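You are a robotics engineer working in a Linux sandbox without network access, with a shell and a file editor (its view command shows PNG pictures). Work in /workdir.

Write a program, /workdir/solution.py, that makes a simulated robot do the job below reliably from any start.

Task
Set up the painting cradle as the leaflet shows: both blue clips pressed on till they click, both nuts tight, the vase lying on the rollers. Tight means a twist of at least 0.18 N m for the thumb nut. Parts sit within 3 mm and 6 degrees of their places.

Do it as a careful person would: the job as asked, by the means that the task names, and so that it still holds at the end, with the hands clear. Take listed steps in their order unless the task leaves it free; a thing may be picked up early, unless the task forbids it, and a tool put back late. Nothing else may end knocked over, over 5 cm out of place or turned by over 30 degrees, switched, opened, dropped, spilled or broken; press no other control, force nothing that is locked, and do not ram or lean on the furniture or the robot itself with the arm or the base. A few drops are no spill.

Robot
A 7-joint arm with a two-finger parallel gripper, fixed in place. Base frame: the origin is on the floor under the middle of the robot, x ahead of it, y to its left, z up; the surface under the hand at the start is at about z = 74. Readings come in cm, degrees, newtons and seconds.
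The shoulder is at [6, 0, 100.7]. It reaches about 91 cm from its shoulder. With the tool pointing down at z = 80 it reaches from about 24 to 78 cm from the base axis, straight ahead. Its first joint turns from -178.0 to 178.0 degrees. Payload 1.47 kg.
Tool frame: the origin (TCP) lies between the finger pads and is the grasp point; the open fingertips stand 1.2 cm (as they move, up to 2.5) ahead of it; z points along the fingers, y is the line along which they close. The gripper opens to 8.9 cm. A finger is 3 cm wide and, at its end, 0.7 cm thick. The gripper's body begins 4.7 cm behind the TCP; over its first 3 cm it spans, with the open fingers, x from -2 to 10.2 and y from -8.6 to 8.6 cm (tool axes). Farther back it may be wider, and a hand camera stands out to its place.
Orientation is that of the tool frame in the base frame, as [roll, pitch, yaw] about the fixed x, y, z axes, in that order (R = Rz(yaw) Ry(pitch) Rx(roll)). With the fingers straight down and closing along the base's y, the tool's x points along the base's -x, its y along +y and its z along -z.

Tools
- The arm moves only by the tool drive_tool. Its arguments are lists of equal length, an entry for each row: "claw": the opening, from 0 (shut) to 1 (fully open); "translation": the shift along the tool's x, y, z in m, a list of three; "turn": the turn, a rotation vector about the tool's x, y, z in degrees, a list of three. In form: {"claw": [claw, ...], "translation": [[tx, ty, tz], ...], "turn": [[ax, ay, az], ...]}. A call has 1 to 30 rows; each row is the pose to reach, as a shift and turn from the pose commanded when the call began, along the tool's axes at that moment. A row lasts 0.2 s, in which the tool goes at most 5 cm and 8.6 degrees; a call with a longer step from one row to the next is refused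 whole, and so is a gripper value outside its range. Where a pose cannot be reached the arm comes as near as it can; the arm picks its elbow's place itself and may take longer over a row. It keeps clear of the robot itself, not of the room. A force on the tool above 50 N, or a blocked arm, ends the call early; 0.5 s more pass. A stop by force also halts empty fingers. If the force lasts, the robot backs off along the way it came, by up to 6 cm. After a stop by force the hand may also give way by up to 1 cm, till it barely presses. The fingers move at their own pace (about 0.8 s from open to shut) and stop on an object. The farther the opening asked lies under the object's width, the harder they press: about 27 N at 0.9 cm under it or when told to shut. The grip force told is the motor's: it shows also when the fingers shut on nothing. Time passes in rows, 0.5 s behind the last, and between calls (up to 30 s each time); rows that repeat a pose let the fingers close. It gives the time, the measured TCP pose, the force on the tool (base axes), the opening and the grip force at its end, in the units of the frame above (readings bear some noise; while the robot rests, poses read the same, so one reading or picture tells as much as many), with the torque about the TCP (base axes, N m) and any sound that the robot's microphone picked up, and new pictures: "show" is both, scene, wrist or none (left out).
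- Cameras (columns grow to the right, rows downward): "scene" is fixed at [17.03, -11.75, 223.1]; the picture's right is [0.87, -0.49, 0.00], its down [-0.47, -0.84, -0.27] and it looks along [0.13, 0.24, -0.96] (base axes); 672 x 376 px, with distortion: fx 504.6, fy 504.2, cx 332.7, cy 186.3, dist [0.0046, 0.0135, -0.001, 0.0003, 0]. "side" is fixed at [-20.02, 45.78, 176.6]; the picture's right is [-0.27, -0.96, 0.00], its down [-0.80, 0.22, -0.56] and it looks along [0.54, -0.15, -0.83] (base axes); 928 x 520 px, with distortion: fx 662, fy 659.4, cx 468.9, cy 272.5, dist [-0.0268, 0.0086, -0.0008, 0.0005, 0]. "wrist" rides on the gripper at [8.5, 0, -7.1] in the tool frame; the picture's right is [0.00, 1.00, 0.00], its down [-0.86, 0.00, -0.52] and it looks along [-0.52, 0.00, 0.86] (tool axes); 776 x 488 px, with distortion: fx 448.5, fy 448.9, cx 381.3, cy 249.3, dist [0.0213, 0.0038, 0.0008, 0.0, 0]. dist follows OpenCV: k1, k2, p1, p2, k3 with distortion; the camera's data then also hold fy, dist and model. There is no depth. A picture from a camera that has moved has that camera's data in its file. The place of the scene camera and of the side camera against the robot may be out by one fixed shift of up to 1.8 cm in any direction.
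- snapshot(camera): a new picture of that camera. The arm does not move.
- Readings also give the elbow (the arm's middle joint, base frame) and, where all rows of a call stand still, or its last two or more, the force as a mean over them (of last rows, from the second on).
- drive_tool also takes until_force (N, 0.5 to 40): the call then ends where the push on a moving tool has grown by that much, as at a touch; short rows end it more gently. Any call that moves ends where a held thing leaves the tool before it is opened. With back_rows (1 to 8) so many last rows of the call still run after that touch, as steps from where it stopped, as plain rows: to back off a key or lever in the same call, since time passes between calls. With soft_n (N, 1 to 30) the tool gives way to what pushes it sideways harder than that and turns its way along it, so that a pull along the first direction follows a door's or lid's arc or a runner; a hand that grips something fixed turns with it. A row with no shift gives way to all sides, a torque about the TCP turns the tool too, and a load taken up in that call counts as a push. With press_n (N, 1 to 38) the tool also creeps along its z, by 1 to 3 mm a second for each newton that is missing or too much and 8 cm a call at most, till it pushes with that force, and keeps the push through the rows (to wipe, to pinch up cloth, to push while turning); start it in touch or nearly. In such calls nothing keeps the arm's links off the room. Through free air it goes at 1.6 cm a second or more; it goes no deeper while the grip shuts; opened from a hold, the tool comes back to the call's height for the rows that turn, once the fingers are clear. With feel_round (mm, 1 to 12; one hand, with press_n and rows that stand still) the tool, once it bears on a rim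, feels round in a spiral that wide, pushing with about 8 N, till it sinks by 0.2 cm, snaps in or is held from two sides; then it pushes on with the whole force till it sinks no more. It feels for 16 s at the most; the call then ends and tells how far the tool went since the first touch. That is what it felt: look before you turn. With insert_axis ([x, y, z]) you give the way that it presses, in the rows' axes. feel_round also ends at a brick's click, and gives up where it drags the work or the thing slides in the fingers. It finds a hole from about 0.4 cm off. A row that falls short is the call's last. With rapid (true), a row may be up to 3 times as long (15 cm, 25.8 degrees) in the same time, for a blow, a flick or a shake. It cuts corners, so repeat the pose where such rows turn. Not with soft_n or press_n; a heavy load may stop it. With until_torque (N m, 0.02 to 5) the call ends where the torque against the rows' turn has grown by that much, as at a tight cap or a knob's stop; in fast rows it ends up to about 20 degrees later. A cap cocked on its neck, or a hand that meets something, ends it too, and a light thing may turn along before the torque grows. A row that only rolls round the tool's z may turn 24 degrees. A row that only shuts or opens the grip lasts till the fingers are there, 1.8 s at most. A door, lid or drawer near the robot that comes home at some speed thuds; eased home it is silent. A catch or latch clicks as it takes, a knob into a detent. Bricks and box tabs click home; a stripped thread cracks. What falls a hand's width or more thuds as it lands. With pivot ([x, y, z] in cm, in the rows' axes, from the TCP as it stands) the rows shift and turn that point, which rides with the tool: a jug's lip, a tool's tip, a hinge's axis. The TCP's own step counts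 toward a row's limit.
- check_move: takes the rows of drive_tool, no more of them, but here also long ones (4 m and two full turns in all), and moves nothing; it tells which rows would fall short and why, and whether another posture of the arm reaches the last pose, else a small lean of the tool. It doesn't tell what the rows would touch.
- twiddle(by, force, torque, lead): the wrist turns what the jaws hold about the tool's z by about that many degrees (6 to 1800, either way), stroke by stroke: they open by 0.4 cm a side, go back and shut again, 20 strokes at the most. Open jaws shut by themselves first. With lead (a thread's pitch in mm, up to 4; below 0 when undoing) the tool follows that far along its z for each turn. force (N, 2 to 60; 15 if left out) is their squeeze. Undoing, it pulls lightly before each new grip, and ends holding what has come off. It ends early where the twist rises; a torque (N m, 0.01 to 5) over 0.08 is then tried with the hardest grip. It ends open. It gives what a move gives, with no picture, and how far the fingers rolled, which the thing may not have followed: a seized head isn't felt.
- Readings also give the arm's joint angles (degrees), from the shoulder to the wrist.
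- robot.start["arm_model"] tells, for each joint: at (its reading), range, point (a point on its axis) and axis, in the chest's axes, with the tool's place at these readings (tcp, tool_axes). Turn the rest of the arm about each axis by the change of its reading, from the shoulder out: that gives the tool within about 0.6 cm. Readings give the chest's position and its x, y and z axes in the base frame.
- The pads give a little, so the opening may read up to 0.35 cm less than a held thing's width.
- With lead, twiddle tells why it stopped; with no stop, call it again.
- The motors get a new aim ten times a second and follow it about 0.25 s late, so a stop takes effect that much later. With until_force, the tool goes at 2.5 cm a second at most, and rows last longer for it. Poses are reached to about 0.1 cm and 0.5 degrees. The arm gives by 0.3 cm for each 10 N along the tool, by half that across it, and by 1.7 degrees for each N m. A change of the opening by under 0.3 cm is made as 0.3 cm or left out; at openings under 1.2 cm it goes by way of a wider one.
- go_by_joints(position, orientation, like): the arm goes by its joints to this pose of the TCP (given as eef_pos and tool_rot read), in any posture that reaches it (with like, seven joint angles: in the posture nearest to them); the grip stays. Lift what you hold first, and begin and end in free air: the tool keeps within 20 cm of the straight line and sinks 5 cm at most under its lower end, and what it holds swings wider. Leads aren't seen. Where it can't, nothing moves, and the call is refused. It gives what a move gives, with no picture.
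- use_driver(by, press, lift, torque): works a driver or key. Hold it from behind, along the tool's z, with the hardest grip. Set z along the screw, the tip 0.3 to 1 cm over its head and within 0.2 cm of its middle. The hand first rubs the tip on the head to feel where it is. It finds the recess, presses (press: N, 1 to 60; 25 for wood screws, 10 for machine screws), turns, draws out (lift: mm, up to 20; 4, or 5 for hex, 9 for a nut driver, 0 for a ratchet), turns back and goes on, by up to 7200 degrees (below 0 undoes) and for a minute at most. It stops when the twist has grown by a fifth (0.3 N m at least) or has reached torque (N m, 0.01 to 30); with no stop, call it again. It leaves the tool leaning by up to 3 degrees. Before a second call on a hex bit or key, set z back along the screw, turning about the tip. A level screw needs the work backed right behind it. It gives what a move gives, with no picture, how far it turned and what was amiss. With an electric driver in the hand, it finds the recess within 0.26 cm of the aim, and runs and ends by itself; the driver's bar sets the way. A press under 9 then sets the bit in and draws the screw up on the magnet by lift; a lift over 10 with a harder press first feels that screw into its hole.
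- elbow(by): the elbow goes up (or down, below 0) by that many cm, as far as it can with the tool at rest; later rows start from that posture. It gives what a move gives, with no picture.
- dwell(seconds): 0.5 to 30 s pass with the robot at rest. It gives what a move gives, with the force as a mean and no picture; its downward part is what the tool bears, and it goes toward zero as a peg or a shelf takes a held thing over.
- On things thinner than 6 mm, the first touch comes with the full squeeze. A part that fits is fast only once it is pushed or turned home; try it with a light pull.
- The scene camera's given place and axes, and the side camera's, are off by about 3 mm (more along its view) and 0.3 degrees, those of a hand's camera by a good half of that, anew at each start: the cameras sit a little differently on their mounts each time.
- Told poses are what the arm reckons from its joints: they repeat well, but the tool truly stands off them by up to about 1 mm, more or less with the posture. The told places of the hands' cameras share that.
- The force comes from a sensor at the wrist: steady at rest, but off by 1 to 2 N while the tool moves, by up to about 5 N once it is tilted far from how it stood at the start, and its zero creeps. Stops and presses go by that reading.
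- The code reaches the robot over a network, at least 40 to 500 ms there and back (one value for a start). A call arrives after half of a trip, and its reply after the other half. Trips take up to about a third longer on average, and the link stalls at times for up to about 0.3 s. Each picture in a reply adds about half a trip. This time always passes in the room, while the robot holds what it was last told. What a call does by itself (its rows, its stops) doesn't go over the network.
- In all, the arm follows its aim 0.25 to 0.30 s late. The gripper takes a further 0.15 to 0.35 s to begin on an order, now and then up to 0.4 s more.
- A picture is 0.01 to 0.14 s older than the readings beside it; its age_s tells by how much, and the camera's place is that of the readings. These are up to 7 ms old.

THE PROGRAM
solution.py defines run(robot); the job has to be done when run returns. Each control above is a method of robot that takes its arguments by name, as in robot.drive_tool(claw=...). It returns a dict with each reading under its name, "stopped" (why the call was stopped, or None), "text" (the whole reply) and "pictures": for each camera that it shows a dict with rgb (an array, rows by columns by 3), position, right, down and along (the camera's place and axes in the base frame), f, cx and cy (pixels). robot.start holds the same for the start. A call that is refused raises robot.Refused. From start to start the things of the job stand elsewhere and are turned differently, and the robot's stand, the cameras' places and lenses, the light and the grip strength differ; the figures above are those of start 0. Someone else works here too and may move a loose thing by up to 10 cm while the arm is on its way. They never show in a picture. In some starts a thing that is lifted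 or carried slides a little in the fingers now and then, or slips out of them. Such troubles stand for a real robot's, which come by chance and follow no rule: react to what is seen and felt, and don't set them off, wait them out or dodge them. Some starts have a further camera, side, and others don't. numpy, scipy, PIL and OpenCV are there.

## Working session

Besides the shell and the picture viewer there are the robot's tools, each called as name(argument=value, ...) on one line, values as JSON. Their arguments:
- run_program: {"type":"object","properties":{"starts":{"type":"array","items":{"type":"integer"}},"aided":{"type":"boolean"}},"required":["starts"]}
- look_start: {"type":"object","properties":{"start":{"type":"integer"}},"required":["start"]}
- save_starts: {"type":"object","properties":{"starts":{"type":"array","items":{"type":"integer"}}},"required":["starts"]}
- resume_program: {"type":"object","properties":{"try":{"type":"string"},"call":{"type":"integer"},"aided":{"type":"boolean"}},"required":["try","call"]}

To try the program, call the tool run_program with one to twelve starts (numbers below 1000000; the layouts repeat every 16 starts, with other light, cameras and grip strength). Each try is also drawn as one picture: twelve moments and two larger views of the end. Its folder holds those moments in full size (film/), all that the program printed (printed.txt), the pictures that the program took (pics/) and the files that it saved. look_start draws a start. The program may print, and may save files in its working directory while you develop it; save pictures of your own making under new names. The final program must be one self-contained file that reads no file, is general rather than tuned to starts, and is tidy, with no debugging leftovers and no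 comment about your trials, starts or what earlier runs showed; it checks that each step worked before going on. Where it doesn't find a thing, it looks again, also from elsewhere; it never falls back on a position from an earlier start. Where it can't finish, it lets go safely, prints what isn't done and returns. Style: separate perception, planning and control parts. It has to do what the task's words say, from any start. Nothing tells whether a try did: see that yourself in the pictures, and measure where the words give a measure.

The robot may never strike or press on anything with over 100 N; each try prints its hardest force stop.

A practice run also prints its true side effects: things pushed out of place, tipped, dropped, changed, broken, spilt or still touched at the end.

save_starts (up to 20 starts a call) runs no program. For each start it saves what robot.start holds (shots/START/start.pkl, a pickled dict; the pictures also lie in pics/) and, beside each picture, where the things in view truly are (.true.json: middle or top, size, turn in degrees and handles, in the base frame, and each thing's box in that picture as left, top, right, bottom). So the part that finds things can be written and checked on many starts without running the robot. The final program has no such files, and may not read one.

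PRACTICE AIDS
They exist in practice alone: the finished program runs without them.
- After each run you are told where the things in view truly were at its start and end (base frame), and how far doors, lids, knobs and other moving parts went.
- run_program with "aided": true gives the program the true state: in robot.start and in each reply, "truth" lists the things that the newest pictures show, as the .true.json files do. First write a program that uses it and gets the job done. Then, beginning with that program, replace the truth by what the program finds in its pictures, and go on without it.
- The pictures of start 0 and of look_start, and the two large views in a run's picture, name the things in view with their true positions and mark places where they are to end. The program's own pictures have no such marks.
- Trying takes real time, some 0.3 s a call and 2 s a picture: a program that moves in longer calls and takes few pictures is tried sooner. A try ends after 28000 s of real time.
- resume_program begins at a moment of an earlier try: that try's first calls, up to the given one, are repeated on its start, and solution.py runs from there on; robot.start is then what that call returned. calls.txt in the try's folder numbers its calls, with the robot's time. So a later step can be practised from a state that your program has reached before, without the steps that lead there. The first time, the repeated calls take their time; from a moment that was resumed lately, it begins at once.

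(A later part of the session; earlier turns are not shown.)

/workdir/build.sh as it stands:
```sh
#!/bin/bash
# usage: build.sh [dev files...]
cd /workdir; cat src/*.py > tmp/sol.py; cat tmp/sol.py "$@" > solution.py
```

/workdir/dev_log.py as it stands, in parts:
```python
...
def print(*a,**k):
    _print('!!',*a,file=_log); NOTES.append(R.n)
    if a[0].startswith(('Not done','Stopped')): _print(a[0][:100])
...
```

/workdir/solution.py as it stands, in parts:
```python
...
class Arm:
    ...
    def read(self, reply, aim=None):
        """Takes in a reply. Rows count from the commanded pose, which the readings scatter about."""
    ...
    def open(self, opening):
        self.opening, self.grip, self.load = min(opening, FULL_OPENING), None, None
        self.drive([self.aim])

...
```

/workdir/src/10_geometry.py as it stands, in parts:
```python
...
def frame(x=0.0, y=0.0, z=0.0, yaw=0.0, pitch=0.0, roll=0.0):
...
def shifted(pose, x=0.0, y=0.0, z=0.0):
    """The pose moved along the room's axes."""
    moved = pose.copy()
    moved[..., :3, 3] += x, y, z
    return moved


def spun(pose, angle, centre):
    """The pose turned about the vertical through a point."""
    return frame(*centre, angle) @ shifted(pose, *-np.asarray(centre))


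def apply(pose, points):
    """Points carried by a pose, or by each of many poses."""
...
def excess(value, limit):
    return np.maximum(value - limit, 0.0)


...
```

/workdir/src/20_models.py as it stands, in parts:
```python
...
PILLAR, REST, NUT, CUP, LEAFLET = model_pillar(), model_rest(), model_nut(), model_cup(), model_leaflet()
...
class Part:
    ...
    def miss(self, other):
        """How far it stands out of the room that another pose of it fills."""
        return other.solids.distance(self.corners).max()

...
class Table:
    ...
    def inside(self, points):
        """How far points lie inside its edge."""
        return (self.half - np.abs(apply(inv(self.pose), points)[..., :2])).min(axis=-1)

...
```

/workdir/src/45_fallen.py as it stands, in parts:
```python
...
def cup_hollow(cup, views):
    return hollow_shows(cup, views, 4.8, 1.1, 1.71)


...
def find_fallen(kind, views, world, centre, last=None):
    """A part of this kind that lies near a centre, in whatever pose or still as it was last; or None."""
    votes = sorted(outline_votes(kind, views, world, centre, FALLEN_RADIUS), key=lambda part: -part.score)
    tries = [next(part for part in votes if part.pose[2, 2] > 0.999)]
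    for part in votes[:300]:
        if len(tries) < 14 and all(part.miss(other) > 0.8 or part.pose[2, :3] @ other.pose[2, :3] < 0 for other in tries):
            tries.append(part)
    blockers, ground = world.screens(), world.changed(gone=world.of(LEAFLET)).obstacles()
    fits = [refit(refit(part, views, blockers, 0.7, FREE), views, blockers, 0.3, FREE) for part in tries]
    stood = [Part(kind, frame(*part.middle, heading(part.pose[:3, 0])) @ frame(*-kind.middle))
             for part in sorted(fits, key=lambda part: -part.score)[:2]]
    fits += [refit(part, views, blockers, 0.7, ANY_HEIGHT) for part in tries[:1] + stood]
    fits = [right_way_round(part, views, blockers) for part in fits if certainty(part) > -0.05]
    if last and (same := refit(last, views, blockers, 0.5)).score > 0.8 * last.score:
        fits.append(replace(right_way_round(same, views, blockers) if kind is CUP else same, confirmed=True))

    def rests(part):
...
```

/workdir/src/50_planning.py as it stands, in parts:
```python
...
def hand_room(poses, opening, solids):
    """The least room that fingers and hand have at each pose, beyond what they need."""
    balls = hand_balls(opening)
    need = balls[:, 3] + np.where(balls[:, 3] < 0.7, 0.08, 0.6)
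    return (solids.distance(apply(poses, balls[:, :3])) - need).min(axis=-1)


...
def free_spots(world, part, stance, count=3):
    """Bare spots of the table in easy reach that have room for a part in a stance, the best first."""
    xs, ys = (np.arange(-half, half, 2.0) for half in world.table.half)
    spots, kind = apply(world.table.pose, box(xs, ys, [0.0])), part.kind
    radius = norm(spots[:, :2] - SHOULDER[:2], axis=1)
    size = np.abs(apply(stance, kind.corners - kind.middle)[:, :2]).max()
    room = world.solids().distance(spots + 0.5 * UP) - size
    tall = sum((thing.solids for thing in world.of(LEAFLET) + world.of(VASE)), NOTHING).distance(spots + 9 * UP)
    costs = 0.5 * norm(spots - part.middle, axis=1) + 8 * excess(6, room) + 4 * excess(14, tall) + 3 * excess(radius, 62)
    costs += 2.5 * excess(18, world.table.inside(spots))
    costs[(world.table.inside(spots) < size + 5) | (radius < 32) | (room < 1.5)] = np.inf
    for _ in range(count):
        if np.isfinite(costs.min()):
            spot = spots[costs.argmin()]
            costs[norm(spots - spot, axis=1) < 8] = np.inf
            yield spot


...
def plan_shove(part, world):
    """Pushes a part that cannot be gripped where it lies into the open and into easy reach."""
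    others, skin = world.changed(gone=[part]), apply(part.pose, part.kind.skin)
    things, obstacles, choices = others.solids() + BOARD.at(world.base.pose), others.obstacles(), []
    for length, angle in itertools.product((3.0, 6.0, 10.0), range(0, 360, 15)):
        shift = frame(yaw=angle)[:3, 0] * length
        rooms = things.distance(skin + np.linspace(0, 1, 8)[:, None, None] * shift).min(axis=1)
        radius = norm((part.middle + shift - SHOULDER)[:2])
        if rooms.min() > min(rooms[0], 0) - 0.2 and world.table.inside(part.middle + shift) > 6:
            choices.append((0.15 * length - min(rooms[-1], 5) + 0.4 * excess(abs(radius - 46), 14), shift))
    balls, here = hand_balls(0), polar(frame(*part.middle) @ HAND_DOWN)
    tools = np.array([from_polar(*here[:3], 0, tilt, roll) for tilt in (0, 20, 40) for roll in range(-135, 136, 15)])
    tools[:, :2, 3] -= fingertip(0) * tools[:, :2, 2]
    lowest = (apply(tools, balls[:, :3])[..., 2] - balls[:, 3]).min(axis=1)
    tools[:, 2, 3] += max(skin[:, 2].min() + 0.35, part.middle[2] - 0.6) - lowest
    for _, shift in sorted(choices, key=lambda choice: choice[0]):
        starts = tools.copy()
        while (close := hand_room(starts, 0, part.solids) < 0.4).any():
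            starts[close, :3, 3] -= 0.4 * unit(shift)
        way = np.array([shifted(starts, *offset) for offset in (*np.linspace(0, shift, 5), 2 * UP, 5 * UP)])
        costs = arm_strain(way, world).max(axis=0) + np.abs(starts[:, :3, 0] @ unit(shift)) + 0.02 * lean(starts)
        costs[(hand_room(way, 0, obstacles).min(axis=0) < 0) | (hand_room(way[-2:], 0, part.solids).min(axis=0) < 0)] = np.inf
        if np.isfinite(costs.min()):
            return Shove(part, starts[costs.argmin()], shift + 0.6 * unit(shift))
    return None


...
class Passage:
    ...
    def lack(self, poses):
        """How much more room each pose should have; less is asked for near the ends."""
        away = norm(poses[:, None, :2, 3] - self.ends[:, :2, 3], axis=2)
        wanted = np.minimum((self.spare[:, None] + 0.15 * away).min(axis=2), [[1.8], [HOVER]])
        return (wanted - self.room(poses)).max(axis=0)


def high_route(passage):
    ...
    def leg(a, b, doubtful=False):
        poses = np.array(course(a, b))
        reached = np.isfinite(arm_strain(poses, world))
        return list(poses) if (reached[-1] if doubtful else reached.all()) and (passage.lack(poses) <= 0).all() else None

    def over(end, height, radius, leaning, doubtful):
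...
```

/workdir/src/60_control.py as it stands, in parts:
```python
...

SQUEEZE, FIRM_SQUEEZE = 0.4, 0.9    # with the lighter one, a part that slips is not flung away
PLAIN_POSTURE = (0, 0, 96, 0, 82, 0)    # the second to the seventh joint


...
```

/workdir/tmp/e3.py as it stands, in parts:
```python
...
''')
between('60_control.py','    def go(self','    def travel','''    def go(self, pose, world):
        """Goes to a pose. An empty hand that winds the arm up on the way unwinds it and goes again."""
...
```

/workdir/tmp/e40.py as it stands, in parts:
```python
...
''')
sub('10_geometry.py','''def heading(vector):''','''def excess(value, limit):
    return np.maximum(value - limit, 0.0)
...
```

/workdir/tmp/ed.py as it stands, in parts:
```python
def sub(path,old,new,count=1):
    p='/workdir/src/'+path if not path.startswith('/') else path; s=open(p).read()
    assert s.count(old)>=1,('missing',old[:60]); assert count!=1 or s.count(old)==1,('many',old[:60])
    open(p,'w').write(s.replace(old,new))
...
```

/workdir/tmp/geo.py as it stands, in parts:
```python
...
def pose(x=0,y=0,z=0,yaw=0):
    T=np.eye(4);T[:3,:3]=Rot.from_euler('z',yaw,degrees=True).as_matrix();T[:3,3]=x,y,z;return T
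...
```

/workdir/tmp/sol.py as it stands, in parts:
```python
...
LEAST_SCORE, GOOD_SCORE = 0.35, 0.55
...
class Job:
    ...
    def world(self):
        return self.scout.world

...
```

```bash
cd /workdir; cat src/65_scout.py src/70_job.py
```

```text
# ======================================================================
# The job: looking about
# ======================================================================

OVERVIEW = (38.0, 125.0, 0.0, 45.0, 0.0)
TABLE_SPOTS = [(-42, -10), (-42, 12), (-20, 12), (-20, -12), (0, -12), (20, -12), (20, 12), (42, 12), (42, -10)]


class Missing(Exception):
    """A thing cannot be found, however the camera looks for it."""


class Scout:
    """Takes the camera about and keeps the world up to date."""

    def __init__(self, arm, camera):
        self.arm, self.camera, self.world = arm, camera, None

    def look(self, wishes):
        """Views from as many of the wanted places as the arm gets to; see plan_look."""
        views = []
        for wish in wishes:
            try:
                self.arm.opening = FULL_OPENING
                self.arm.go(plan_look(self.world, self.camera.mount, **wish), self.world)
                views.append(self.camera.view())
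            except Trouble as trouble:
                print(f"a view is left out: {trouble}")
        if len(views) < 2:
            raise Trouble("the camera does not get to see enough")
        return views

    def look_round(self, target, distance=28, slant=35):
        return self.look(dict(target=target, distance=distance, roll=roll, slant=slant * (roll != 0), side=180 - roll)
                         for roll in (115, 42, 0, -42, -115))

    def scan(self, distance, **wishes):
        return self.look(dict(target=apply(self.world.table.pose, [x, y, 0]), distance=distance, **wishes)
                         for x, y in TABLE_SPOTS)

    def overview(self):
        """Finds the table and the leaflet from high above, near the robot."""
        arm, camera = self.arm, self.camera
        arm.move(shifted(arm.pose, z=max(118 - arm.pose[2, 3], 0.1)))
        start = polar(arm.aim)
        start[5] = arm.joints[6] + wrap(start[5] - arm.joints[6])
        arm.follow(sweep(start, np.r_[start[0], OVERVIEW]))
        arm.raise_elbow()
        picture = camera.picture()
        camera.light = measure_light(picture)
        views = [camera.view(picture)]
        for aside in (0, -30, 30, 0):
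            middle = find_table(views, TABLE_HEIGHT).pose[:3, 3]
            arm.follow(sweep(polar(arm.aim), np.r_[heading(middle - SHOULDER) + aside, OVERVIEW]))
            views.append(camera.view())
        self.world = World(find_table(views, TABLE_HEIGHT))
        self.world.things += find(LEAFLET, 1, views, self.world)
        return views

    def find_base(self, views):
        """Finds the base, measures it from close by and learns the camera's error from that."""
        world = self.world
        for attempt in range(3):
            found = find(BASE, 1, views, replace(world, base=None, done=[]))
            if found:
                world.base, = found
                close = self.look_round(apply(world.base.pose, [0, 0, BASE_TOP]), 30, 25)
                blockers = world.solids(without=[world.base])
                self.camera.error, world.base = calibrate(world.base, close, blockers)
                if refit(world.base, close, blockers, 0.2).score > GOOD_SCORE:
                    return close
            views = self.scan(50, slant=15 * attempt)
        raise Missing("the cradle's base is nowhere to be seen")

    def survey(self):
        views = self.overview()
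        close, world = self.find_base(views), self.world
        for view in views:
            view.pose = view.told @ nudge(self.camera.error)
        views += self.scan(44)
        world.table = find_table(views, world.base.pose[2, 3])
        world.things = [refit(leaflet, views + close, NOTHING) for leaflet in world.things]
        take_stock(world, views)
        if world.missing():
            take_stock(world, views + self.scan(36, slant=25))

    def look_for(self, kind, spot, last=None):
        """Looks round a spot for a part in any pose, and sees how the things near it stand now."""
        world, spot = self.world, np.r_[spot[:2], self.world.table.z + 1.5]
        views = self.look_round(spot)
        review(world, views)
        take_stock(world, views, (CHEEK_TRAY, ROLLER_TRAY))
        return find_fallen(kind, views, world, spot, last), views

    def sightings(self, kind, last):
        """Looks for a part where it was last, then wherever its colour shows, then from other sides."""
        world = self.world
        if last:
            part, views = self.look_for(kind, last.middle, last)
            yield part
            for spot in itertools.islice(colour_spots(kind, views, world), 2):
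                yield self.look_for(kind, spot)[0]
        for wishes in (dict(slant=20), dict(slant=30, roll=90, side=90)):
            views = self.scan(36, **wishes)
            for spot in itertools.islice(colour_spots(kind, views, world), 3):
                yield self.look_for(kind, spot)[0]
            yield from find(kind, 1, views, world)

    def search(self, kind, last=None):
        """Finds a missing part. A weak sighting, or one that has misled before, counts only if none is better."""
        best, most = None, -np.inf
        for part in filter(None, self.sightings(kind, last)):
            doubts = sum(norm(pose[:3, 3] - part.middle) < 3 for pose in self.world.failed)
            if (merit := certainty(part) + 0.2 * part.confirmed - 0.15 * doubts) > most:
                best, most = part, merit
            if most > 0.07:
                break
        if not best:
            raise Missing(f"the {kind.name} is nowhere to be seen")
        self.world.things.append(best)

    def account_for(self, kind):
        """Finds what has gone missing, and makes sure that a part of this kind is at hand."""
        world = self.world
        if world.base.score < LEAST_SCORE:
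            self.find_base(self.look_round(world.base.middle, 40, 25))
        for _ in range(4):
            if world.lost:
                if world.lost[0].kind.holds and world.lost[0].kind in world.missing():
                    self.search(world.lost[0].kind, world.lost[0])
                world.lost.pop(0)
        if not world.of(kind):
            self.search(kind)

    def inspect(self, steps, views):
        """Sees whether the parts of these steps sit in their places. One that is seen not to is loose again."""
        world = self.world
        base = refit(world.base, views, world.screens(without=[world.base]), 0.5)
        world.base = base if base.score > GOOD_SCORE else world.base
        for step in steps:
            meant = world.fitted(step)
            blockers = world.screens(without=[step])
            seen = fit_in_place(meant, views, blockers)
            if step.kind is CUP:
                seen = right_way_round(seen, views, blockers)
            fine = seen.sits_as(meant) and seen.score > LEAST_SCORE
            if not fine and (certainty(seen) > 0 or seen.shown > 100):
                world.done.remove(step)
                if certainty(seen) > 0:
                    world.things.append(replace(seen, confirmed=True))
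                else:
                    world.lost.append(meant)

    def check(self, step):
        """After a part is let go: a glance, and a close look from all sides if that leaves a doubt.

        The rollers and the vase always get the close look, as nothing centres them lengthwise,
        and so does what lies loose beside them.
        """
        world, meant = self.world, self.world.fitted(step)
        if step.kind not in (ROLLER, VASE):
            views = [self.camera.view()]
            seen = refit(meant, views, world.screens(without=[step]), 0.5)
            if seen.score > GOOD_SCORE and seen.miss(meant) < 0.3 and (step.kind is not CUP or cup_hollow(seen, views) > 0):
                return
        beside = {ROLLER: ROLLER, VASE: CUP}.get(step.kind)
        self.inspect([other for other in world.done if other is step or other.kind is beside],
                     self.look_round(meant.middle))


# ======================================================================
# The job: taking, fitting and fastening
# ======================================================================

TRIES = 16
THREAD_PITCH, THREAD_TURNS, NUT_TORQUE = 1.0, 6, 0.3


class Job:
    def __init__(self, robot):
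        self.arm = Arm(robot)
        self.camera = Camera(self.arm)
        self.scout = Scout(self.arm, self.camera)
        self.steps = leaflet_steps()
        self.transfer = None    # what is being done with the part in the hand

    @property
    def world(self):
        return self.scout.world

    def approach(self, pose, via):
        """Goes to the place from where the tool is to make for a pose. If it cannot, later plans shun that pose."""
        try:
            self.arm.go(via, self.world)
        except Trouble as trouble:
            self.world.failed += [pose] * 2 * (not isinstance(trouble, Slipped))
            raise

    # ---- taking a part

    def sight(self, part, slack, share):
        """A fresh fit of the part that is to be taken. Trouble if it shows less than a share as well as before."""
        others = self.world.screens(without=[self.transfer.part])
        seen = refit(part, [self.camera.view()], others, slack)
        shows = seen.score > max(share * part.score, 0.25)
        if not (shows or self.transfer.part.confirmed):
            raise Trouble(f"the {part.kind.name} does not show where it was")
        known_better = self.transfer.part.confirmed or part.kind is VASE
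        return seen if shows and (not known_better or norm(seen.middle - part.middle) > 0.5) else part

    def take(self, transfer):
        arm, world, part, kind = self.arm, self.world, transfer.part, transfer.part.kind
        arm.opening = transfer.opening
        self.approach(transfer.source @ transfer.grasp, transfer.source @ transfer.grasp @ frame(z=-BACK_OFF))
        hover = arm.aim
        try:
            seen = self.sight(Part(kind, transfer.source, part.score), 0.6, 0.65)
            grasp = seen.pose @ transfer.grasp
            arm.move(grasp @ frame(z=-BACK_OFF + 1))
            if not arm.is_at(grasp, 0.35 if arm.probe(grasp, 8) else 0.5):
                raise Trouble(f"the fingers were held up on the way to the {kind.name}")
            watched = kind is not VASE and self.camera.looks_down_on(seen.middle)
            if watched and norm(self.sight(seen, 0.4, 0.55).middle - seen.middle) > 0.4:
                raise Trouble(f"the {kind.name} has moved")
            arm.close_on(transfer.width)
        except Trouble:
            world.lose(part)
            world.failed += [transfer.source @ transfer.grasp] * part.confirmed
            arm.open(transfer.opening)
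            arm.move(hover, 1.5)
            raise
        world.things.remove(part)
        gripped = Part(kind, arm.pose @ inv(transfer.grasp))
        miss = seen.middle - gripped.middle
        gripped = Part(kind, shifted(gripped.pose, *miss - arm.pose[:3, 1] * (miss @ arm.pose[:3, 1])))
        if watched and not part.confirmed:
            gripped = refit(gripped, [self.camera.view()], world.screens(), 0.3, SQUARED)
        arm.load = Part(kind, inv(arm.pose) @ gripped.pose, part.score)

    def lift(self, transfer):
        arm = self.arm
        grasp = arm.aim
        if arm.probe(shifted(grasp, z=transfer.lift), 15, 0.5):
            arm.move(grasp, 1.0)
            self.world.lost.append(Part(arm.load.kind, arm.pose @ arm.load.pose))
            self.world.failed.append(grasp)
            self.let_go(transfer.opening)
            raise Trouble(f"the {transfer.part.kind.name} is caught on something")

    # ---- putting it down

    def let_go(self, opening):
        self.arm.open(opening)
        self.arm.move(self.arm.aim @ frame(z=-BACK_OFF), 1.5)

    def tow(self, transfer):
        arm, world = self.arm, self.world
        shift = transfer.goal[:3, 3] - transfer.source[:3, 3]
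        world.towed = True
        arm.probe(shifted(arm.aim, *shift), 12)
        shift = (arm.pose @ arm.load.pose - transfer.source)[:2, 3]
        world.things = world.changed(transfer.towed, [Part(thing.kind, shifted(thing.pose, *shift), thing.score)
                                                      for thing in transfer.towed + [transfer.part]]).things
        self.let_go(transfer.release)

    def shove(self, shove):
        arm, world = self.arm, self.world
        arm.open(0)
        arm.go(shifted(shove.start, z=5), world)
        world.lose(shove.part)
        if not arm.probe(shove.start, 6):
            arm.probe(shifted(shove.start, *shove.shift), 10)
            world.lost[-1] = Part(shove.part.kind, shifted(shove.part.pose, *(arm.pose - shove.start)[:2, 3]))
            arm.move(shifted(arm.aim, *-unit(shove.shift)), 0.5)
        arm.move(shifted(arm.aim, z=6), 1.5)

    def set_down(self, transfer):
        arm = self.arm
        tool = transfer.goal @ inv(arm.load.pose)
        self.approach(tool, shifted(tool, z=CLEAR_LIFT))
        arm.probe(shifted(tool, z=-0.6), 5, 0.2)
        part = Part(arm.load.kind, transfer.goal, arm.load.score)
        rests = part.corners[:, 2].min() < self.world.table.z + 0.2
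        (self.world.things if rests else self.world.lost).append(part)
        self.let_go(transfer.release)

    def sight_base(self):
        """The base as a fresh picture past the load shows it. Trouble if it has moved much."""
        arm, world = self.arm, self.world
        blockers = world.screens(without=[world.base]) + arm.load.solids.at(arm.pose).grown(0.1)
        base = refit(world.base, [self.camera.view()], blockers, 0.5, STEADY)
        if base.shown < 100:
            return world.base
        if base.score < LEAST_SCORE or gap(base.pose, world.base.pose) > 0.8:
            world.base.score = 0.0
            raise Trouble("the base does not show where it was")
        return base

    def insert(self, step, seat):
        """Lowers the load into its guides; tells whether it is well inside them."""
        arm, kind = self.arm, step.kind
        arm.move(shifted(seat, z=step.travel + HOVER))
        arm.probe(shifted(seat, z=-0.6), 4 if kind is VASE else 8)
        if arm.pose[2, 3] - seat[2, 3] > (0.8 if kind is NUT else 0.3) and kind is not VASE:
            arm.feel_in(9 if kind in (NUT, CLIP) else 18, 3)
        return arm.pose[2, 3] - seat[2, 3] < min(step.travel - 0.2, 1.0)

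    def put(self, transfer):
        arm, world, step, kind = self.arm, self.world, transfer.step, transfer.part.kind
        place, snaps = inv(world.base.pose) @ transfer.goal, arm.snaps
        seat = transfer.goal @ inv(arm.load.pose)
        self.approach(seat, shifted(seat, z=step.travel + HOVER))
        for base in (world.base, self.sight_base()):
            seat = base.pose @ place @ inv(arm.load.pose)
            if self.insert(step, seat) or arm.snaps > snaps:
                break
            arm.move(shifted(seat, z=step.travel + HOVER), 1.0)
        else:
            raise Trouble(f"the {kind.name} does not go into its place")
        if kind is CLIP and arm.snaps == snaps:
            arm.opening = transfer.width - FIRM_SQUEEZE
            arm.drive([arm.aim])
            arm.probe(shifted(seat, z=-1.2), 35, 0.1)
        fast = self.tighten() if kind is NUT else arm.snaps > snaps
        world.done.append(step)
        if kind not in (CLIP, NUT):
            self.let_go(transfer.release)
            return self.scout.check(step)
        try:
            self.let_go(transfer.release)
            if not (fast or kind is CLIP and (fast := self.press(world.fitted(step)))):
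                raise Trouble(f"the {kind.name} is not fast")
        finally:
            if not fast:
                world.done.remove(step)
                world.lost.append(world.fitted(step))

    # ---- fastening

    def press(self, clip):
        """Presses on a clip with the tips of the shut fingers; tells whether it snapped."""
        arm, touch, snaps = self.arm, plan_press(clip, self.world), self.arm.snaps
        arm.open(0)
        arm.go(shifted(touch, z=3), self.world)
        arm.probe(shifted(touch, z=-0.5), 6)
        arm.probe(shifted(arm.aim, z=-1.6), 30, 0.1)
        if arm.snaps == snaps:
            arm.move(shifted(touch, z=0.6), 0.5)
            arm.feel_in(36, 2)
        arm.move(shifted(touch, z=5), 1.0)
        return arm.snaps > snaps

    def tighten(self):
        """Runs a nut down its stud; tells whether it came tight. One that binds early is undone."""
        arm, rolled = self.arm, 0.0
        while rolled < 2 * 360 * THREAD_TURNS:
            rolled += max(arm.twiddle(1080, lead=THREAD_PITCH, torque=NUT_TORQUE), 100)
            if "twist" in (arm.stopped or ""):
                if rolled > 0.75 * 360 * THREAD_TURNS:
                    return True
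                arm.twiddle(-min(rolled + 360, 1800), lead=-THREAD_PITCH)
                break
            if arm.width < 1:
                break
        return False

    # ---- the steps

    def carry_out(self, transfer):
        self.transfer = transfer
        self.take(transfer)
        if transfer.towed:
            return self.tow(transfer)
        self.lift(transfer)
        if transfer.step:
            self.put(transfer)
        else:
            self.set_down(transfer)

    def empty_hand(self):
        """After a trouble: puts down what the hand still holds, or notes where it lost it."""
        arm = self.arm
        if arm.load and arm.grip:
            self.set_down(plan_setting_down(self.transfer, arm.pose @ arm.load.pose, self.world))
        elif arm.load:
            self.world.lost.append(Part(arm.load.kind, arm.pose @ arm.load.pose))
            arm.open(self.transfer.release)
            arm.move(shifted(arm.aim, z=5))

    def advance(self, step):
        """Does the next thing that a step needs."""
        world = self.world
        self.empty_hand()
        self.scout.account_for(step.kind)
        for part in world.of(step.kind):
            if step.kind not in (CLIP, NUT) and part.sits_as(world.fitted(step)):
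                world.things.remove(part)
                return world.done.append(step)
        move = plan_step(step, world)
        if move is None:
            for part in world.of(step.kind):
                world.failed.append(frame(*part.middle))
                world.lose(part)
            raise Trouble(f"the hand does not get at the {step.kind.name}")
        return self.shove(move) if isinstance(move, Shove) else self.carry_out(move)

    def undone(self):
        return [step for step in self.steps if not self.world or step not in self.world.done]

    def assemble(self):
        tries = Counter()
        while self.undone():
            step = self.undone()[0]
            tries[step] += 1
            if tries[step] > TRIES:
                raise Trouble(f"the {step.kind.name} could not be fitted")
            try:
                self.advance(step)
            except Trouble as trouble:
                print(f"{step.kind.name}: {trouble}")

    def withdraw(self):
        """Leaves the hand empty and well above everything."""
        for _ in range(3):
            try:
                self.empty_hand()
                return self.arm.travel(aloft(self.arm.aim, self.world), self.world)
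            except Trouble as trouble:
                print(f"withdrawing: {trouble}")


def run(robot):
    job = Job(robot)
    try:
        job.scout.survey()
        job.assemble()
    except (Trouble, Missing) as trouble:
        print(f"Stopped: {trouble}")
    if job.transfer:
        job.withdraw()
    left = [step.kind.name for step in job.undone()]
    print(f"Not done: {', '.join(left)}" if left else "The cradle is set up.")
```

```bash
cd /workdir; ./build.sh; awk 'length>120{print FILENAME":"FNR": "length}' src/*.py; python - <<'E'
import ast,re,collections
s=open('/workdir/solution.py').read()
t=ast.parse(s)
words=collections.Counter(re.findall(r'[A-Za-z_]\w*',s))
defs=set()
for n in ast.walk(t):
    if isinstance(n,(ast.FunctionDef,ast.ClassDef)): defs.add(n.name)
    if isinstance(n,ast.Name) and isinstance(n.ctx,ast.Store): defs.add(n.id)
    if isinstance(n,ast.arg): defs.add(n.arg)
    if isinstance(n,ast.alias): defs.add(n.asname or n.name)
    if isinstance(n,ast.Attribute) and isinstance(n.ctx,ast.Store): defs.add(n.attr)
print([d for d in defs if words[d]<2])
# unused locals / args
for f in ast.walk(t):
    if isinstance(f,ast.FunctionDef):
        st={n.id for n in ast.walk(f) if isinstance(n,ast.Name) and isinstance(n.ctx,ast.Store)}|{a.arg for a in f.args.args}
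        ld={n.id for n in ast.walk(f) if isinstance(n,ast.Name) and isinstance(n.ctx,ast.Load)}
        u=st-ld-{'_','self','cls'}
        if u: print(f.name,u)
print(re.findall(r'open\(|truth|pickle|import os|print\(',s))
E
grep -n -B3 -A1 "^# =====.*" solution.py | grep -c . ; cat dev_log.py | head -80
```

```text
src/45_fallen.py:136: 122
src/50_planning.py:191: 121
src/50_planning.py:301: 126
src/50_planning.py:412: 121
src/65_scout.py:164: 124
['__post_init__', 'spun', 'run']
['open(', 'open(', 'open(', 'print(', 'open(', 'open(', 'open(', 'open(', 'open(', 'print(', 'print(', 'print(', 'print(']
71


# ---- development only ----
import pickle, time as _time, traceback
np.set_printoptions(precision=2,suppress=True,linewidth=200)
_log=open('log.txt','w',buffering=1); _print=print
def print(*a,**k):
    _print('!!',*a,file=_log); NOTES.append(R.n)
    if a[0].startswith(('Not done','Stopped')): _print(a[0][:100])
NOTES=[]
def log(*a): _print(*a,file=_log)
TRUE={'vase':'half painted vase'}
class Logged:
    def __init__(s, robot):
        s._r=robot; s.start=robot.start; s.Refused=robot.Refused; s.n=0; s.meta=[]; s.last=robot.start; s.truth=robot.start.get('truth') or []; s.label=''; s.seen=[]
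    def __getattr__(s,name):
        f=getattr(s._r,name)
        def call(**kw):
            s.n+=1
            try: r=f(**kw)
            except Exception as e:
                log(f'  #{s.n} {name} REFUSED {e}'); raise
            if 'eef_pos' in r:
                s.last=r
                keys=('time_s','eef_pos','tool_rot','contact_force','ft_torque','gripper_width','gripper_force','joint angles','elbow','chest')
                extra=' | '.join(l for l in r['text'].split('\n') if l and not l.startswith(keys+('joints allow','mean force')))
                o={k:(np.round(v,2).tolist() if not isinstance(v,str) else v) for k,v in kw.items() if k not in('claw','translation','turn','like','position','orientation')}
                log(f"  #{s.n} {name[:5]} {len(kw.get('claw',[]))} {o or ''} t{r['time_s']:.0f} p{r['eef_pos']} r{r['tool_rot']} F{r['contact_force']} w{r['gripper_width']} g{r['gripper_force']} J{[round(j) for j in r['joint angles']]} {extra}".replace(', ',','))
            elif name!='snapshot': log(f'  #{s.n} {name}',{k:v for k,v in r.items() if k not in('pictures','truth')})
            if r.get('pictures'):
                s.truth=r.get('truth') or []
                held=J.arm.load if J else None; mine=None
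                if held and s.truth:
                    est=Part(held.kind,J.arm.pose@held.pose); ts=[t for t in s.truth if t['name']==TRUE.get(held.kind.name,held.kind.name)]
                    if ts:
                        mine=min(ts,key=lambda t:norm(est.middle-t['centre'])); e=(mine['centre']-est.middle)@J.arm.pose[:3,:3]
                        log(f"    @{s.n} INHAND {held.kind.name} off{e} tilt{mine['tilt']} {'SLID' if norm(e)>.25 else ''}")
                for t in s.truth:
                    if t is not mine and not any(n==t['name'] and norm(np.subtract(c,t['centre']))<.6 for n,c in s.seen):
                        if QUIET[0] is False or sum(n==t['name'] for n,c in s.seen)>=(2 if t['name'].split()[-1] in('cheek','roller','clip','pillar','nut') else 1):
                            b=apply(inv(J.world.base.pose),t['centre']) if J and J.world and J.world.base else np.full(3,99.)
                            if abs(b[0])>15 or abs(b[1])>8.5: log(f"    @{s.n} NEWPLACE {t['name']} {t['centre']} yaw{t['yaw']} tilt{t['tilt']}")
                        s.seen.append((t['name'],t['centre']))
                s.meta.append(dict(n=s.n,label=s.label,pos=s.last['eef_pos'],rot=s.last['tool_rot'],width=s.last['gripper_width'],truth=r.get('truth'),held=held and (held.kind.name,held.pose),
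                    world=J and J.world and J.world.base and (J.world.table.pose,J.world.table.half,J.world.base.pose,[(p.kind.name,p.pose,p.score) for p in J.world.things],[J.steps.index(x) for x in J.world.done])))
                pickle.dump(s.meta,open('meta.pkl','wb'))
            return r
        return call
R=None; J=None
def versus(part):
    ts=[t for t in R.truth if t['name']==TRUE.get(part.kind.name,part.kind.name)]
    if not ts: return ''
    t=min(ts,key=lambda t:norm(part.middle-t['centre'])); yaw=wrap(2*(heading(part.pose[:3,0])-t['yaw']+90*(part.kind in(CHEEK,CLIP))))/2
    return f"err{part.middle-t['centre']} {yaw*(part.kind.axis!=2):.1f} tilt{t['tilt']}"
_refit=refit; QUIET=[True]
def refit(part,views,blockers,*a,**k):
    r=_refit(part,views,blockers,*a,**k)
    if not QUIET[0]:
        d=np.r_[r.middle-part.middle,Rotation.from_matrix(r.pose[:3,:3]@part.pose[:3,:3].T).as_rotvec(degrees=True)]
        log(f'    @{R.n} {traceback.extract_stack()[-2].name} {part.kind.name} s{r.score:.2f} n{r.shown} d{d} {versus(r)}')
    return r
_find=find
def find(kind,*a,**k):
    q=QUIET[0]; QUIET[0]=True; r=_find(kind,*a,**k); QUIET[0]=q
    log(f'    @{R.n} find {kind.name}',[(p.middle.round(1).tolist(),round(float(p.score),2)) for p in r]); return r
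def _wrap(cls,name):
    f=getattr(cls,name)
    def g(s,*a,**k):
        if name not in('empty_hand','insert'): log(f'> {name} @{R.n}',*[x.kind.name if hasattr(x,'kind') else x.name if isinstance(x,Kind) else f'{x.part.kind.name} cost{x.cost:.1f} lean{lean(x.source@x.grasp):.0f}/{lean(x.goal@x.grasp):.0f} open{x.opening:.1f}/{x.release:.1f}' if isinstance(x,Transfer) else x.round(1) if isinstance(x,np.ndarray) and x.ndim==1 else '' for x in a])
        if name=='take': QUIET[0]=False; pickle.dump((s.camera.light.cast,s.camera.light.level,s.camera.error,s.camera.mount),open('cam.pkl','wb'))
        try: r=f(s,*a,**k)
        except Trouble as e: log(f'! {name} @{R.n} {type(e).__name__}: {e}'); raise
        if name=='insert': log(f'    @{R.n} {name} SHORT {(s.arm.pose-a[-1])[:3,3]} {r}')
        if name in('press','tighten'): log(f'    @{R.n} {name} RESULT {r}')
        return r
    setattr(cls,name,g)
for _n in ('take','shove','put','set_down','tow','empty_hand','insert','tighten','press'): _wrap(Job,_n)
for _n in ('survey','search','look_for','inspect','find_base'): _wrap(Scout,_n)
_init=Job.__init__
def _i(s,r):
```

```bash
cd /workdir/tmp; cat ed.py | head -20; grep -n "spun" ../dev_*.py *.py | grep -v "^sol" | cut -c1-80 | head; python - <<'E'
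from ed import *
sub('10_geometry.py','''def spun(pose, angle, centre):
    """The pose turned about the vertical through a point."""
    return frame(*centre, angle) @ shifted(pose, *-np.asarray(centre))


''','')
sub('45_fallen.py','''        if len(tries) < 14 and all(part.miss(other) > 0.8 or part.pose[2, :3] @ other.pose[2, :3] < 0 for other in tries):
            tries.append(part)
''','''        if len(tries) < 14 and all(part.miss(other) > 0.8 or part.pose[2, :3] @ other.pose[2, :3] < 0
                                   for other in tries):
            tries.append(part)
''')
sub('50_planning.py','''    costs = 0.5 * norm(spots - part.middle, axis=1) + 8 * excess(6, room) + 4 * excess(14, tall) + 3 * excess(radius, 62)
    costs += 2.5 * excess(18, world.table.inside(spots))
''','''    costs = 0.5 * norm(spots - part.middle, axis=1) + 8 * excess(6, room) + 4 * excess(14, tall)
    costs += 3 * excess(radius, 62) + 2.5 * excess(18, world.table.inside(spots))
''')
sub('50_planning.py','''        costs[(hand_room(way, 0, obstacles).min(axis=0) < 0) | (hand_room(way[-2:], 0, part.solids).min(axis=0) < 0)] = np.inf
''','''        costs[hand_room(way, 0, obstacles).min(axis=0) < 0] = np.inf
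        costs[hand_room(way[-2:], 0, part.solids).min(axis=0) < 0] = np.inf
''')
sub('50_planning.py','''        return list(poses) if (reached[-1] if doubtful else reached.all()) and (passage.lack(poses) <= 0).all() else None
''','''        reached = reached[-1] if doubtful else reached.all()
        return list(poses) if reached and (passage.lack(poses) <= 0).all() else None
''')
sub('65_scout.py','''            if seen.score > GOOD_SCORE and seen.miss(meant) < 0.3 and (step.kind is not CUP or cup_hollow(seen, views) > 0):
                return
''','''            fine = seen.score > GOOD_SCORE and seen.miss(meant) < 0.3
            if fine and (step.kind is not CUP or cup_hollow(seen, views) > 0):
                return
''')
sub('60_control.py','''SQUEEZE, FIRM_SQUEEZE = 0.4, 0.9    # with the lighter one, a part that slips is not flung away
PLAIN_POSTURE = (0, 0, 96, 0, 82, 0)    # the second to the seventh joint
''','''SQUEEZE, FIRM_SQUEEZE = 0.4, 0.9        # how far under a part's width the jaws shut: to carry it, to push it home
PLAIN_POSTURE = (0, 0, 96, 0, 82, 0)    # the second to the seventh joint
''')
E
cd ..; for f in src/*.py; do echo "$f: $(head -3 $f | cat -A | cut -c1-12 | tr '\n' ' ') ... $(tail -3 $f | cat -A | cut -c1-12| tr '\n' ' ')"; done
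```

```text
def sub(path,old,new,count=1):
    p='/workdir/src/'+path if not path.startswith('/') else path; s=open(p).read()
    assert s.count(old)>=1,('missing',old[:60]); assert count!=1 or s.count(old)==1,('many',old[:60])
    open(p,'w').write(s.replace(old,new))
def between(path,a,b,new):
    p='/workdir/src/'+path if not path.startswith('/') else path; s=open(p).read(); i=s.index(a); j=s.index(b,i+1) if b else len(s)
    open(p,'w').write(s[:i]+new+s[j:])
src/10_geometry.py: """Sets up t $ Units are ce  ...     return E $ $ 
src/20_models.py: # ========== # Models: th # ==========  ...              $ $ 
src/30_view.py: # ========== # Perception # ==========  ...     return P $ $ 
src/40_scene.py: # ========== # Perception # ==========  ...     return x $ $ 
src/45_fallen.py: # ========== # Perception # ==========  ...         yiel $ $ 
src/50_planning.py: # ========== # Planning:  # ==========  ...     """The t     top = sh     return t 
src/60_control.py: $ $ # ==========  ...         retu $ $ 
src/65_scout.py: # ========== # The job: l # ==========  ...              $ $ 
src/70_job.py: # ========== # The job: t # ==========  ...         job.     left = [     print(f" 
```

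```bash
cd /workdir/tmp; python - <<'E'
from ed import *
sub('70_job.py','''    except (Trouble, Missing) as trouble:
        print(f"Stopped: {trouble}")
''','''    except Exception as trouble:    # whatever it is, the hand still has to let go and withdraw
        print(f"Stopped: {trouble}")
''')
E
cd ..; ./build.sh; awk 'length>120' solution.py | wc -l; python -c "import solution; print('ok')"; wc -l solution.py; cp solution.py tmp/final_v1.py
```

```text
0
ok
2314 solution.py
```

run_program(starts=[304,305,306,307,308,309], aided=false)

```text
start 304: the program ran to its end; ended at 1079 s after 333 calls; force stops 0; side effects: none; picture: runs/037_start304/film.png
truly, at the start (base frame, cm): cradle base middle [42.4, 31.1, 79.0], turned -45.0 degrees; drip pan middle [60.0, 10.8, 74.9], turned 131.0 degrees; slotted cheek middle [29.7, 65.9, 78.0], turned -44.0 degrees; rubber roller middle [19.2, 49.1, 76.2], turned -48.0 degrees; rest pillar middle [66.1, -5.8, 76.9], turned -177.0 degrees; slotted cheek middle [34.0, 61.7, 78.0], turned -44.0 degrees; rubber roller middle [23.3, 52.8, 76.2], turned -48.0 degrees; rest pillar middle [39.4, 12.1, 76.9], turned 1.0 degrees; hand rest middle [29.1, 25.0, 74.6], turned -55.0 degrees; brush cup middle [60.4, -3.4, 76.4], turned -157.0 degrees; half painted vase middle [74.7, 21.6, 80.0], turned 177.0 degrees; keeper clip middle [21.4, 75.4, 74.9], turned -9.0 degrees; thumb nut middle [43.3, 8.7, 74.9], turned 105.0 degrees; keeper clip middle [15.7, 40.6, 74.9], turned -167.0 degrees; thumb nut middle [48.7, 6.1, 74.9], turned -146.0 degrees; roller holder middle [21.3, 51.0, 74.7], turned -48.0 degrees
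truly, at the end (base frame, cm): cradle base middle [42.4, 31.1, 79.0], turned -45.0 degrees; drip pan middle [43.9, 32.7, 75.9], turned 135.0 degrees; slotted cheek middle [49.3, 27.4, 78.2], turned -45.0 degrees; rubber roller middle [45.5, 34.2, 79.6], turned -45.0 degrees; rest pillar middle [30.2, 34.5, 78.9], turned -107.0 degrees; slotted cheek middle [38.6, 38.0, 78.2], turned -45.0 degrees; rubber roller middle [42.4, 31.2, 79.6], turned -45.0 degrees; rest pillar middle [45.9, 18.9, 78.9], turned -4.0 degrees; hand rest middle [38.0, 26.8, 82.4], turned -45.0 degrees; brush cup middle [53.8, 25.5, 77.4], turned -175.0 degrees; half painted vase middle [44.0, 32.7, 82.8], turned 45.0 degrees; keeper clip middle [49.3, 27.4, 80.7], turned -45.0 degrees; thumb nut middle [45.8, 19.0, 83.9], turned 30.0 degrees; keeper clip middle [38.6, 38.0, 80.7], turned 135.0 degrees; thumb nut middle [30.2, 34.5, 83.9], turned -41.0 degrees; leaflet middle [58.0, 47.6, 87.3], turned -47.0 degrees
keeper clip: the part has left the fingers
rest pillar: the part has left the fingers
The cradle is set up.

start 305: the program ran to its end; ended at 1708 s after 553 calls; force stops 0; side effects: none; picture: runs/037_start305/film.png
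truly, at the start (base frame, cm): cradle base middle [42.4, 31.1, 79.0], turned -45.0 degrees; drip pan middle [66.2, 18.4, 74.9], turned -33.0 degrees; slotted cheek middle [25.1, 67.7, 78.0], turned -41.0 degrees; rubber roller middle [21.3, 47.5, 76.2], turned -45.0 degrees; rest pillar middle [79.6, 19.0, 76.9], turned -146.0 degrees; slotted cheek middle [29.6, 63.7, 78.0], turned -41.0 degrees; rubber roller middle [16.0, 42.3, 75.4], turned 127.0 degrees; rest pillar middle [62.0, 13.0, 76.9], turned -24.0 degrees; hand rest middle [23.9, 24.3, 74.6], turned 137.0 degrees; brush cup middle [71.2, 3.6, 76.4], turned -16.0 degrees; half painted vase middle [71.4, -8.8, 80.0], turned 127.0 degrees; keeper clip middle [16.5, 77.9, 74.9], turned 18.0 degrees; thumb nut middle [42.2, 11.1, 74.9], turned -176.0 degrees; keeper clip middle [2.7, 50.8, 74.9], turned -104.0 degrees; thumb nut middle [78.7, 5.3, 74.9], turned 80.0 degrees; roller holder middle [23.3, 49.5, 74.7], turned -45.0 degrees
truly, at the end (base frame, cm): cradle base middle [42.4, 31.1, 79.0], turned -45.0 degrees; drip pan middle [43.9, 32.8, 75.9], turned -45.0 degrees; slotted cheek middle [49.3, 27.4, 78.2], turned -45.0 degrees; rubber roller middle [45.6, 34.2, 79.6], turned -45.0 degrees; rest pillar middle [45.8, 19.0, 78.9], turned 129.0 degrees; slotted cheek middle [38.7, 38.0, 78.2], turned -45.0 degrees; rubber roller middle [42.4, 31.1, 79.6], turned 135.0 degrees; rest pillar middle [30.3, 34.4, 78.9], turned 21.0 degrees; hand rest middle [38.1, 26.7, 82.4], turned 135.0 degrees; brush cup middle [53.8, 25.5, 77.4], turned -40.0 degrees; half painted vase middle [43.9, 32.8, 82.7], turned 45.0 degrees; keeper clip middle [49.3, 27.4, 80.7], turned -45.0 degrees; thumb nut middle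 [30.3, 34.5, 83.9], turned -82.0 degrees; keeper clip middle [38.7, 38.0, 80.7], turned 135.0 degrees; thumb nut middle [45.8, 19.0, 83.9], turned 71.0 degrees; leaflet middle [60.0, 48.7, 87.3], turned -45.0 degrees
thumb nut: the part has left the fingers
thumb nut: the hand does not get at the thumb nut
thumb nut: the thumb nut does not show where it was
brush cup: the brush cup does not show where it was
The cradle is set up.

start 306: the program ran to its end; ended at 1070 s after 328 calls; force stops 0; side effects: none; picture: runs/037_start306/film.png
truly, at the start (base frame, cm): cradle base middle [47.0, 22.0, 79.0], turned -90.0 degrees; drip pan middle [45.4, -27.3, 74.9], turned 86.0 degrees; slotted cheek middle [59.5, 56.2, 78.0], turned -78.0 degrees; rubber roller middle [30.9, 42.1, 75.4], turned -67.0 degrees; rest pillar middle [37.1, -2.7, 76.9], turned -25.0 degrees; slotted cheek middle [60.7, 50.4, 78.0], turned -78.0 degrees; rubber roller middle [46.9, 50.3, 76.2], turned -76.0 degrees; rest pillar middle [47.6, 0.1, 76.9], turned -100.0 degrees; hand rest middle [30.4, 16.5, 74.6], turned -81.0 degrees; brush cup middle [77.2, -7.6, 76.4], turned -166.0 degrees; half painted vase middle [53.5, -5.3, 80.0], turned -86.0 degrees; keeper clip middle [50.0, 64.0, 74.9], turned 95.0 degrees; thumb nut middle [51.6, -13.5, 74.9], turned -114.0 degrees; keeper clip middle [54.4, 70.9, 74.9], turned 133.0 degrees; thumb nut middle [43.6, -7.7, 74.9], turned -162.0 degrees; leaflet middle [70.3, 21.0, 87.3], turned -89.0 degrees
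truly, at the end (base frame, cm): cradle base middle [47.0, 22.0, 79.0], turned -90.0 degrees; drip pan middle [49.3, 22.0, 75.9], turned 90.0 degrees; slotted cheek middle [49.1, 14.5, 78.2], turned 90.0 degrees; rubber roller middle [51.4, 22.1, 79.6], turned -90.0 degrees; rest pillar middle [40.8, 11.1, 78.9], turned -63.0 degrees; slotted cheek middle [49.2, 29.5, 78.2], turned -90.0 degrees; rubber roller middle [47.0, 22.0, 79.6], turned -90.0 degrees; rest pillar middle [40.9, 33.0, 78.9], turned -54.0 degrees; hand rest middle [40.8, 22.0, 82.4], turned -90.0 degrees; brush cup middle [51.1, 9.9, 77.4], turned -88.0 degrees; half painted vase middle [49.2, 22.0, 82.8], turned -2.0 degrees; keeper clip middle [49.2, 29.5, 80.7], turned -90.0 degrees; thumb nut middle [40.8, 33.0, 83.9], turned -64.0 degrees; keeper clip middle [49.1, 14.5, 80.7], turned 90.0 degrees; thumb nut middle [40.8, 11.0, 83.9], turned 111.0 degrees; leaflet middle [70.3, 21.0, 87.3], turned -89.0 degrees
drip pan: the drip pan does not show where it was
The cradle is set up.

start 307: the program ran to its end; ended at 1289 s after 372 calls; force stops 0; side effects: none; picture: runs/037_start307/film.png
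truly, at the start (base frame, cm): cradle base middle [31.7, 43.0, 79.0], turned 133.0 degrees; drip pan middle [71.6, 16.3, 74.9], turned -129.0 degrees; slotted cheek middle [31.1, 81.5, 78.0], turned -45.0 degrees; rubber roller middle [11.2, 59.4, 76.2], turned -45.0 degrees; rest pillar middle [54.9, 23.2, 76.9], turned 173.0 degrees; slotted cheek middle [35.3, 77.3, 78.0], turned -45.0 degrees; rubber roller middle [15.1, 63.4, 76.2], turned -45.0 degrees; rest pillar middle [40.9, 25.3, 76.9], turned -147.0 degrees; hand rest middle [16.4, 34.7, 74.6], turned 150.0 degrees; brush cup middle [47.2, 20.6, 76.4], turned 87.0 degrees; half painted vase middle [67.0, 31.8, 80.0], turned -56.0 degrees; keeper clip middle [-6.5, 63.8, 74.9], turned 114.0 degrees; thumb nut middle [52.9, 10.3, 74.9], turned -162.0 degrees; keeper clip middle [0.8, 47.9, 74.9], turned -152.0 degrees; thumb nut middle [55.1, -3.1, 74.9], turned 51.0 degrees; roller holder middle [13.1, 61.4, 74.7], turned -45.0 degrees
truly, at the end (base frame, cm): cradle base middle [31.7, 43.0, 79.0], turned 133.0 degrees; drip pan middle [30.1, 41.5, 75.9], turned -47.0 degrees; slotted cheek middle [24.9, 47.0, 78.2], turned -47.0 degrees; rubber roller middle [31.7, 43.0, 79.6], turned -47.0 degrees; rest pillar middle [43.6, 39.2, 78.9], turned 171.0 degrees; slotted cheek middle [35.2, 36.0, 78.2], turned 133.0 degrees; rubber roller middle [28.4, 40.0, 79.6], turned -47.0 degrees; rest pillar middle [28.7, 55.2, 78.9], turned -120.0 degrees; hand rest middle [36.3, 47.3, 82.4], turned 133.0 degrees; brush cup middle [20.6, 49.1, 77.4], turned 168.0 degrees; half painted vase middle [30.1, 41.4, 82.7], turned 44.0 degrees; keeper clip middle [35.2, 36.0, 80.7], turned 133.0 degrees; thumb nut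 middle [28.7, 55.3, 83.9], turned 7.0 degrees; keeper clip middle [24.9, 47.0, 80.7], turned 133.0 degrees; thumb nut middle [43.7, 39.2, 83.9], turned 37.0 degrees; leaflet middle [50.2, 53.9, 87.3], turned -45.0 degrees
keeper clip: the keeper clip does not show where it was
thumb nut: the part has left the fingers
The cradle is set up.

start 308: the program ran to its end; ended at 997 s after 311 calls; force stops 0; side effects: none; picture: runs/037_start308/film.png
truly, at the start (base frame, cm): cradle base middle [47.0, -3.0, 79.0], turned -90.0 degrees; drip pan middle [55.8, -27.7, 74.9], turned 90.0 degrees; slotted cheek middle [68.2, 25.1, 78.0], turned -71.0 degrees; rubber roller middle [44.1, 22.7, 76.2], turned -90.0 degrees; rest pillar middle [71.4, -38.4, 76.9], turned -70.0 degrees; slotted cheek middle [70.1, 19.4, 78.0], turned -71.0 degrees; rubber roller middle [49.8, 22.7, 76.2], turned -90.0 degrees; rest pillar middle [66.1, -41.9, 76.9], turned 86.0 degrees; hand rest middle [31.1, 6.6, 74.6], turned 110.0 degrees; brush cup middle [39.2, -30.9, 76.4], turned 1.0 degrees; half painted vase middle [32.4, -20.7, 80.0], turned 13.0 degrees; keeper clip middle [45.9, 48.3, 74.9], turned 102.0 degrees; thumb nut middle [34.0, -14.4, 74.9], turned -81.0 degrees; keeper clip middle [33.1, 27.9, 74.9], turned 116.0 degrees; thumb nut middle [39.7, -24.6, 74.9], turned 159.0 degrees; roller holder middle [46.9, 22.7, 74.7], turned -90.0 degrees
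truly, at the end (base frame, cm): cradle base middle [47.0, -3.0, 79.0], turned -90.0 degrees; drip pan middle [49.3, -3.0, 75.9], turned 90.0 degrees; slotted cheek middle [49.2, 4.5, 78.2], turned -89.0 degrees; rubber roller middle [47.0, -3.0, 79.6], turned -90.0 degrees; rest pillar middle [40.8, -14.1, 78.9], turned 3.0 degrees; slotted cheek middle [49.2, -10.6, 78.2], turned -90.0 degrees; rubber roller middle [51.4, -3.0, 79.6], turned -90.0 degrees; rest pillar middle [40.8, 7.9, 78.9], turned -174.0 degrees; hand rest middle [40.8, -3.1, 82.4], turned 90.0 degrees; brush cup middle [51.1, -15.1, 77.4], turned -22.0 degrees; half painted vase middle [49.2, -3.0, 82.8], turned 179.0 degrees; keeper clip middle [49.2, 4.5, 80.7], turned 91.0 degrees; thumb nut middle [40.8, -14.0, 83.9], turned -45.0 degrees; keeper clip middle [49.2, -10.6, 80.7], turned 90.0 degrees; thumb nut middle [40.8, 8.0, 83.9], turned -157.0 degrees; leaflet middle [72.3, -8.8, 87.3], turned -90.0 degrees
The cradle is set up.

start 309: the program ran to its end; ended at 1321 s after 413 calls; force stops 0; side effects: none; picture: runs/037_start309/film.png
truly, at the start (base frame, cm): cradle base middle [46.0, 27.6, 79.0], turned -45.0 degrees; drip pan middle [77.4, 6.4, 74.9], turned 19.0 degrees; slotted cheek middle [32.5, 60.8, 78.0], turned -45.0 degrees; rubber roller middle [21.8, 41.1, 76.2], turned -31.0 degrees; rest pillar middle [57.1, 9.0, 76.9], turned -166.0 degrees; slotted cheek middle [36.8, 56.6, 78.0], turned -45.0 degrees; rubber roller middle [26.8, 68.7, 75.4], turned 29.0 degrees; rest pillar middle [57.5, 2.0, 76.9], turned 147.0 degrees; hand rest middle [31.3, 18.3, 74.6], turned -39.0 degrees; brush cup middle [59.9, -3.2, 76.4], turned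 -29.0 degrees; half painted vase middle [81.3, 18.7, 80.0], turned 129.0 degrees; keeper clip middle [10.1, 38.2, 74.9], turned 55.0 degrees; thumb nut middle [63.1, 6.4, 74.9], turned -72.0 degrees; keeper clip middle [11.2, 59.3, 74.9], turned 114.0 degrees; thumb nut middle [46.8, 7.8, 74.9], turned 161.0 degrees
truly, at the end (base frame, cm): cradle base middle [46.0, 27.6, 79.0], turned -45.0 degrees; drip pan middle [47.6, 29.2, 75.9], turned -45.0 degrees; slotted cheek middle [42.2, 34.5, 78.2], turned -45.0 degrees; rubber roller middle [46.0, 27.5, 79.6], turned -45.0 degrees; rest pillar middle [33.8, 30.9, 78.9], turned -110.0 degrees; slotted cheek middle [52.8, 23.8, 78.2], turned -45.0 degrees; rubber roller middle [49.1, 30.6, 79.6], turned -45.0 degrees; rest pillar middle [49.3, 15.4, 78.9], turned 132.0 degrees; hand rest middle [41.6, 23.1, 82.4], turned -45.0 degrees; brush cup middle [57.4, 21.9, 77.4], turned -47.0 degrees; half painted vase middle [47.5, 29.0, 82.8], turned 45.0 degrees; keeper clip middle [52.8, 23.8, 80.7], turned -45.0 degrees; thumb nut middle [33.8, 31.0, 83.9], turned 35.0 degrees; keeper clip middle [42.2, 34.5, 80.7], turned 135.0 degrees; thumb nut middle [49.4, 15.4, 83.9], turned 86.0 degrees; leaflet middle [61.8, 43.7, 87.3], turned -38.0 degrees
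rubber roller: the part has left the fingers
hand rest: the part has left the fingers
hand rest: the hand rest does not show where it was
thumb nut: the part has left the fingers
The cradle is set up.
```

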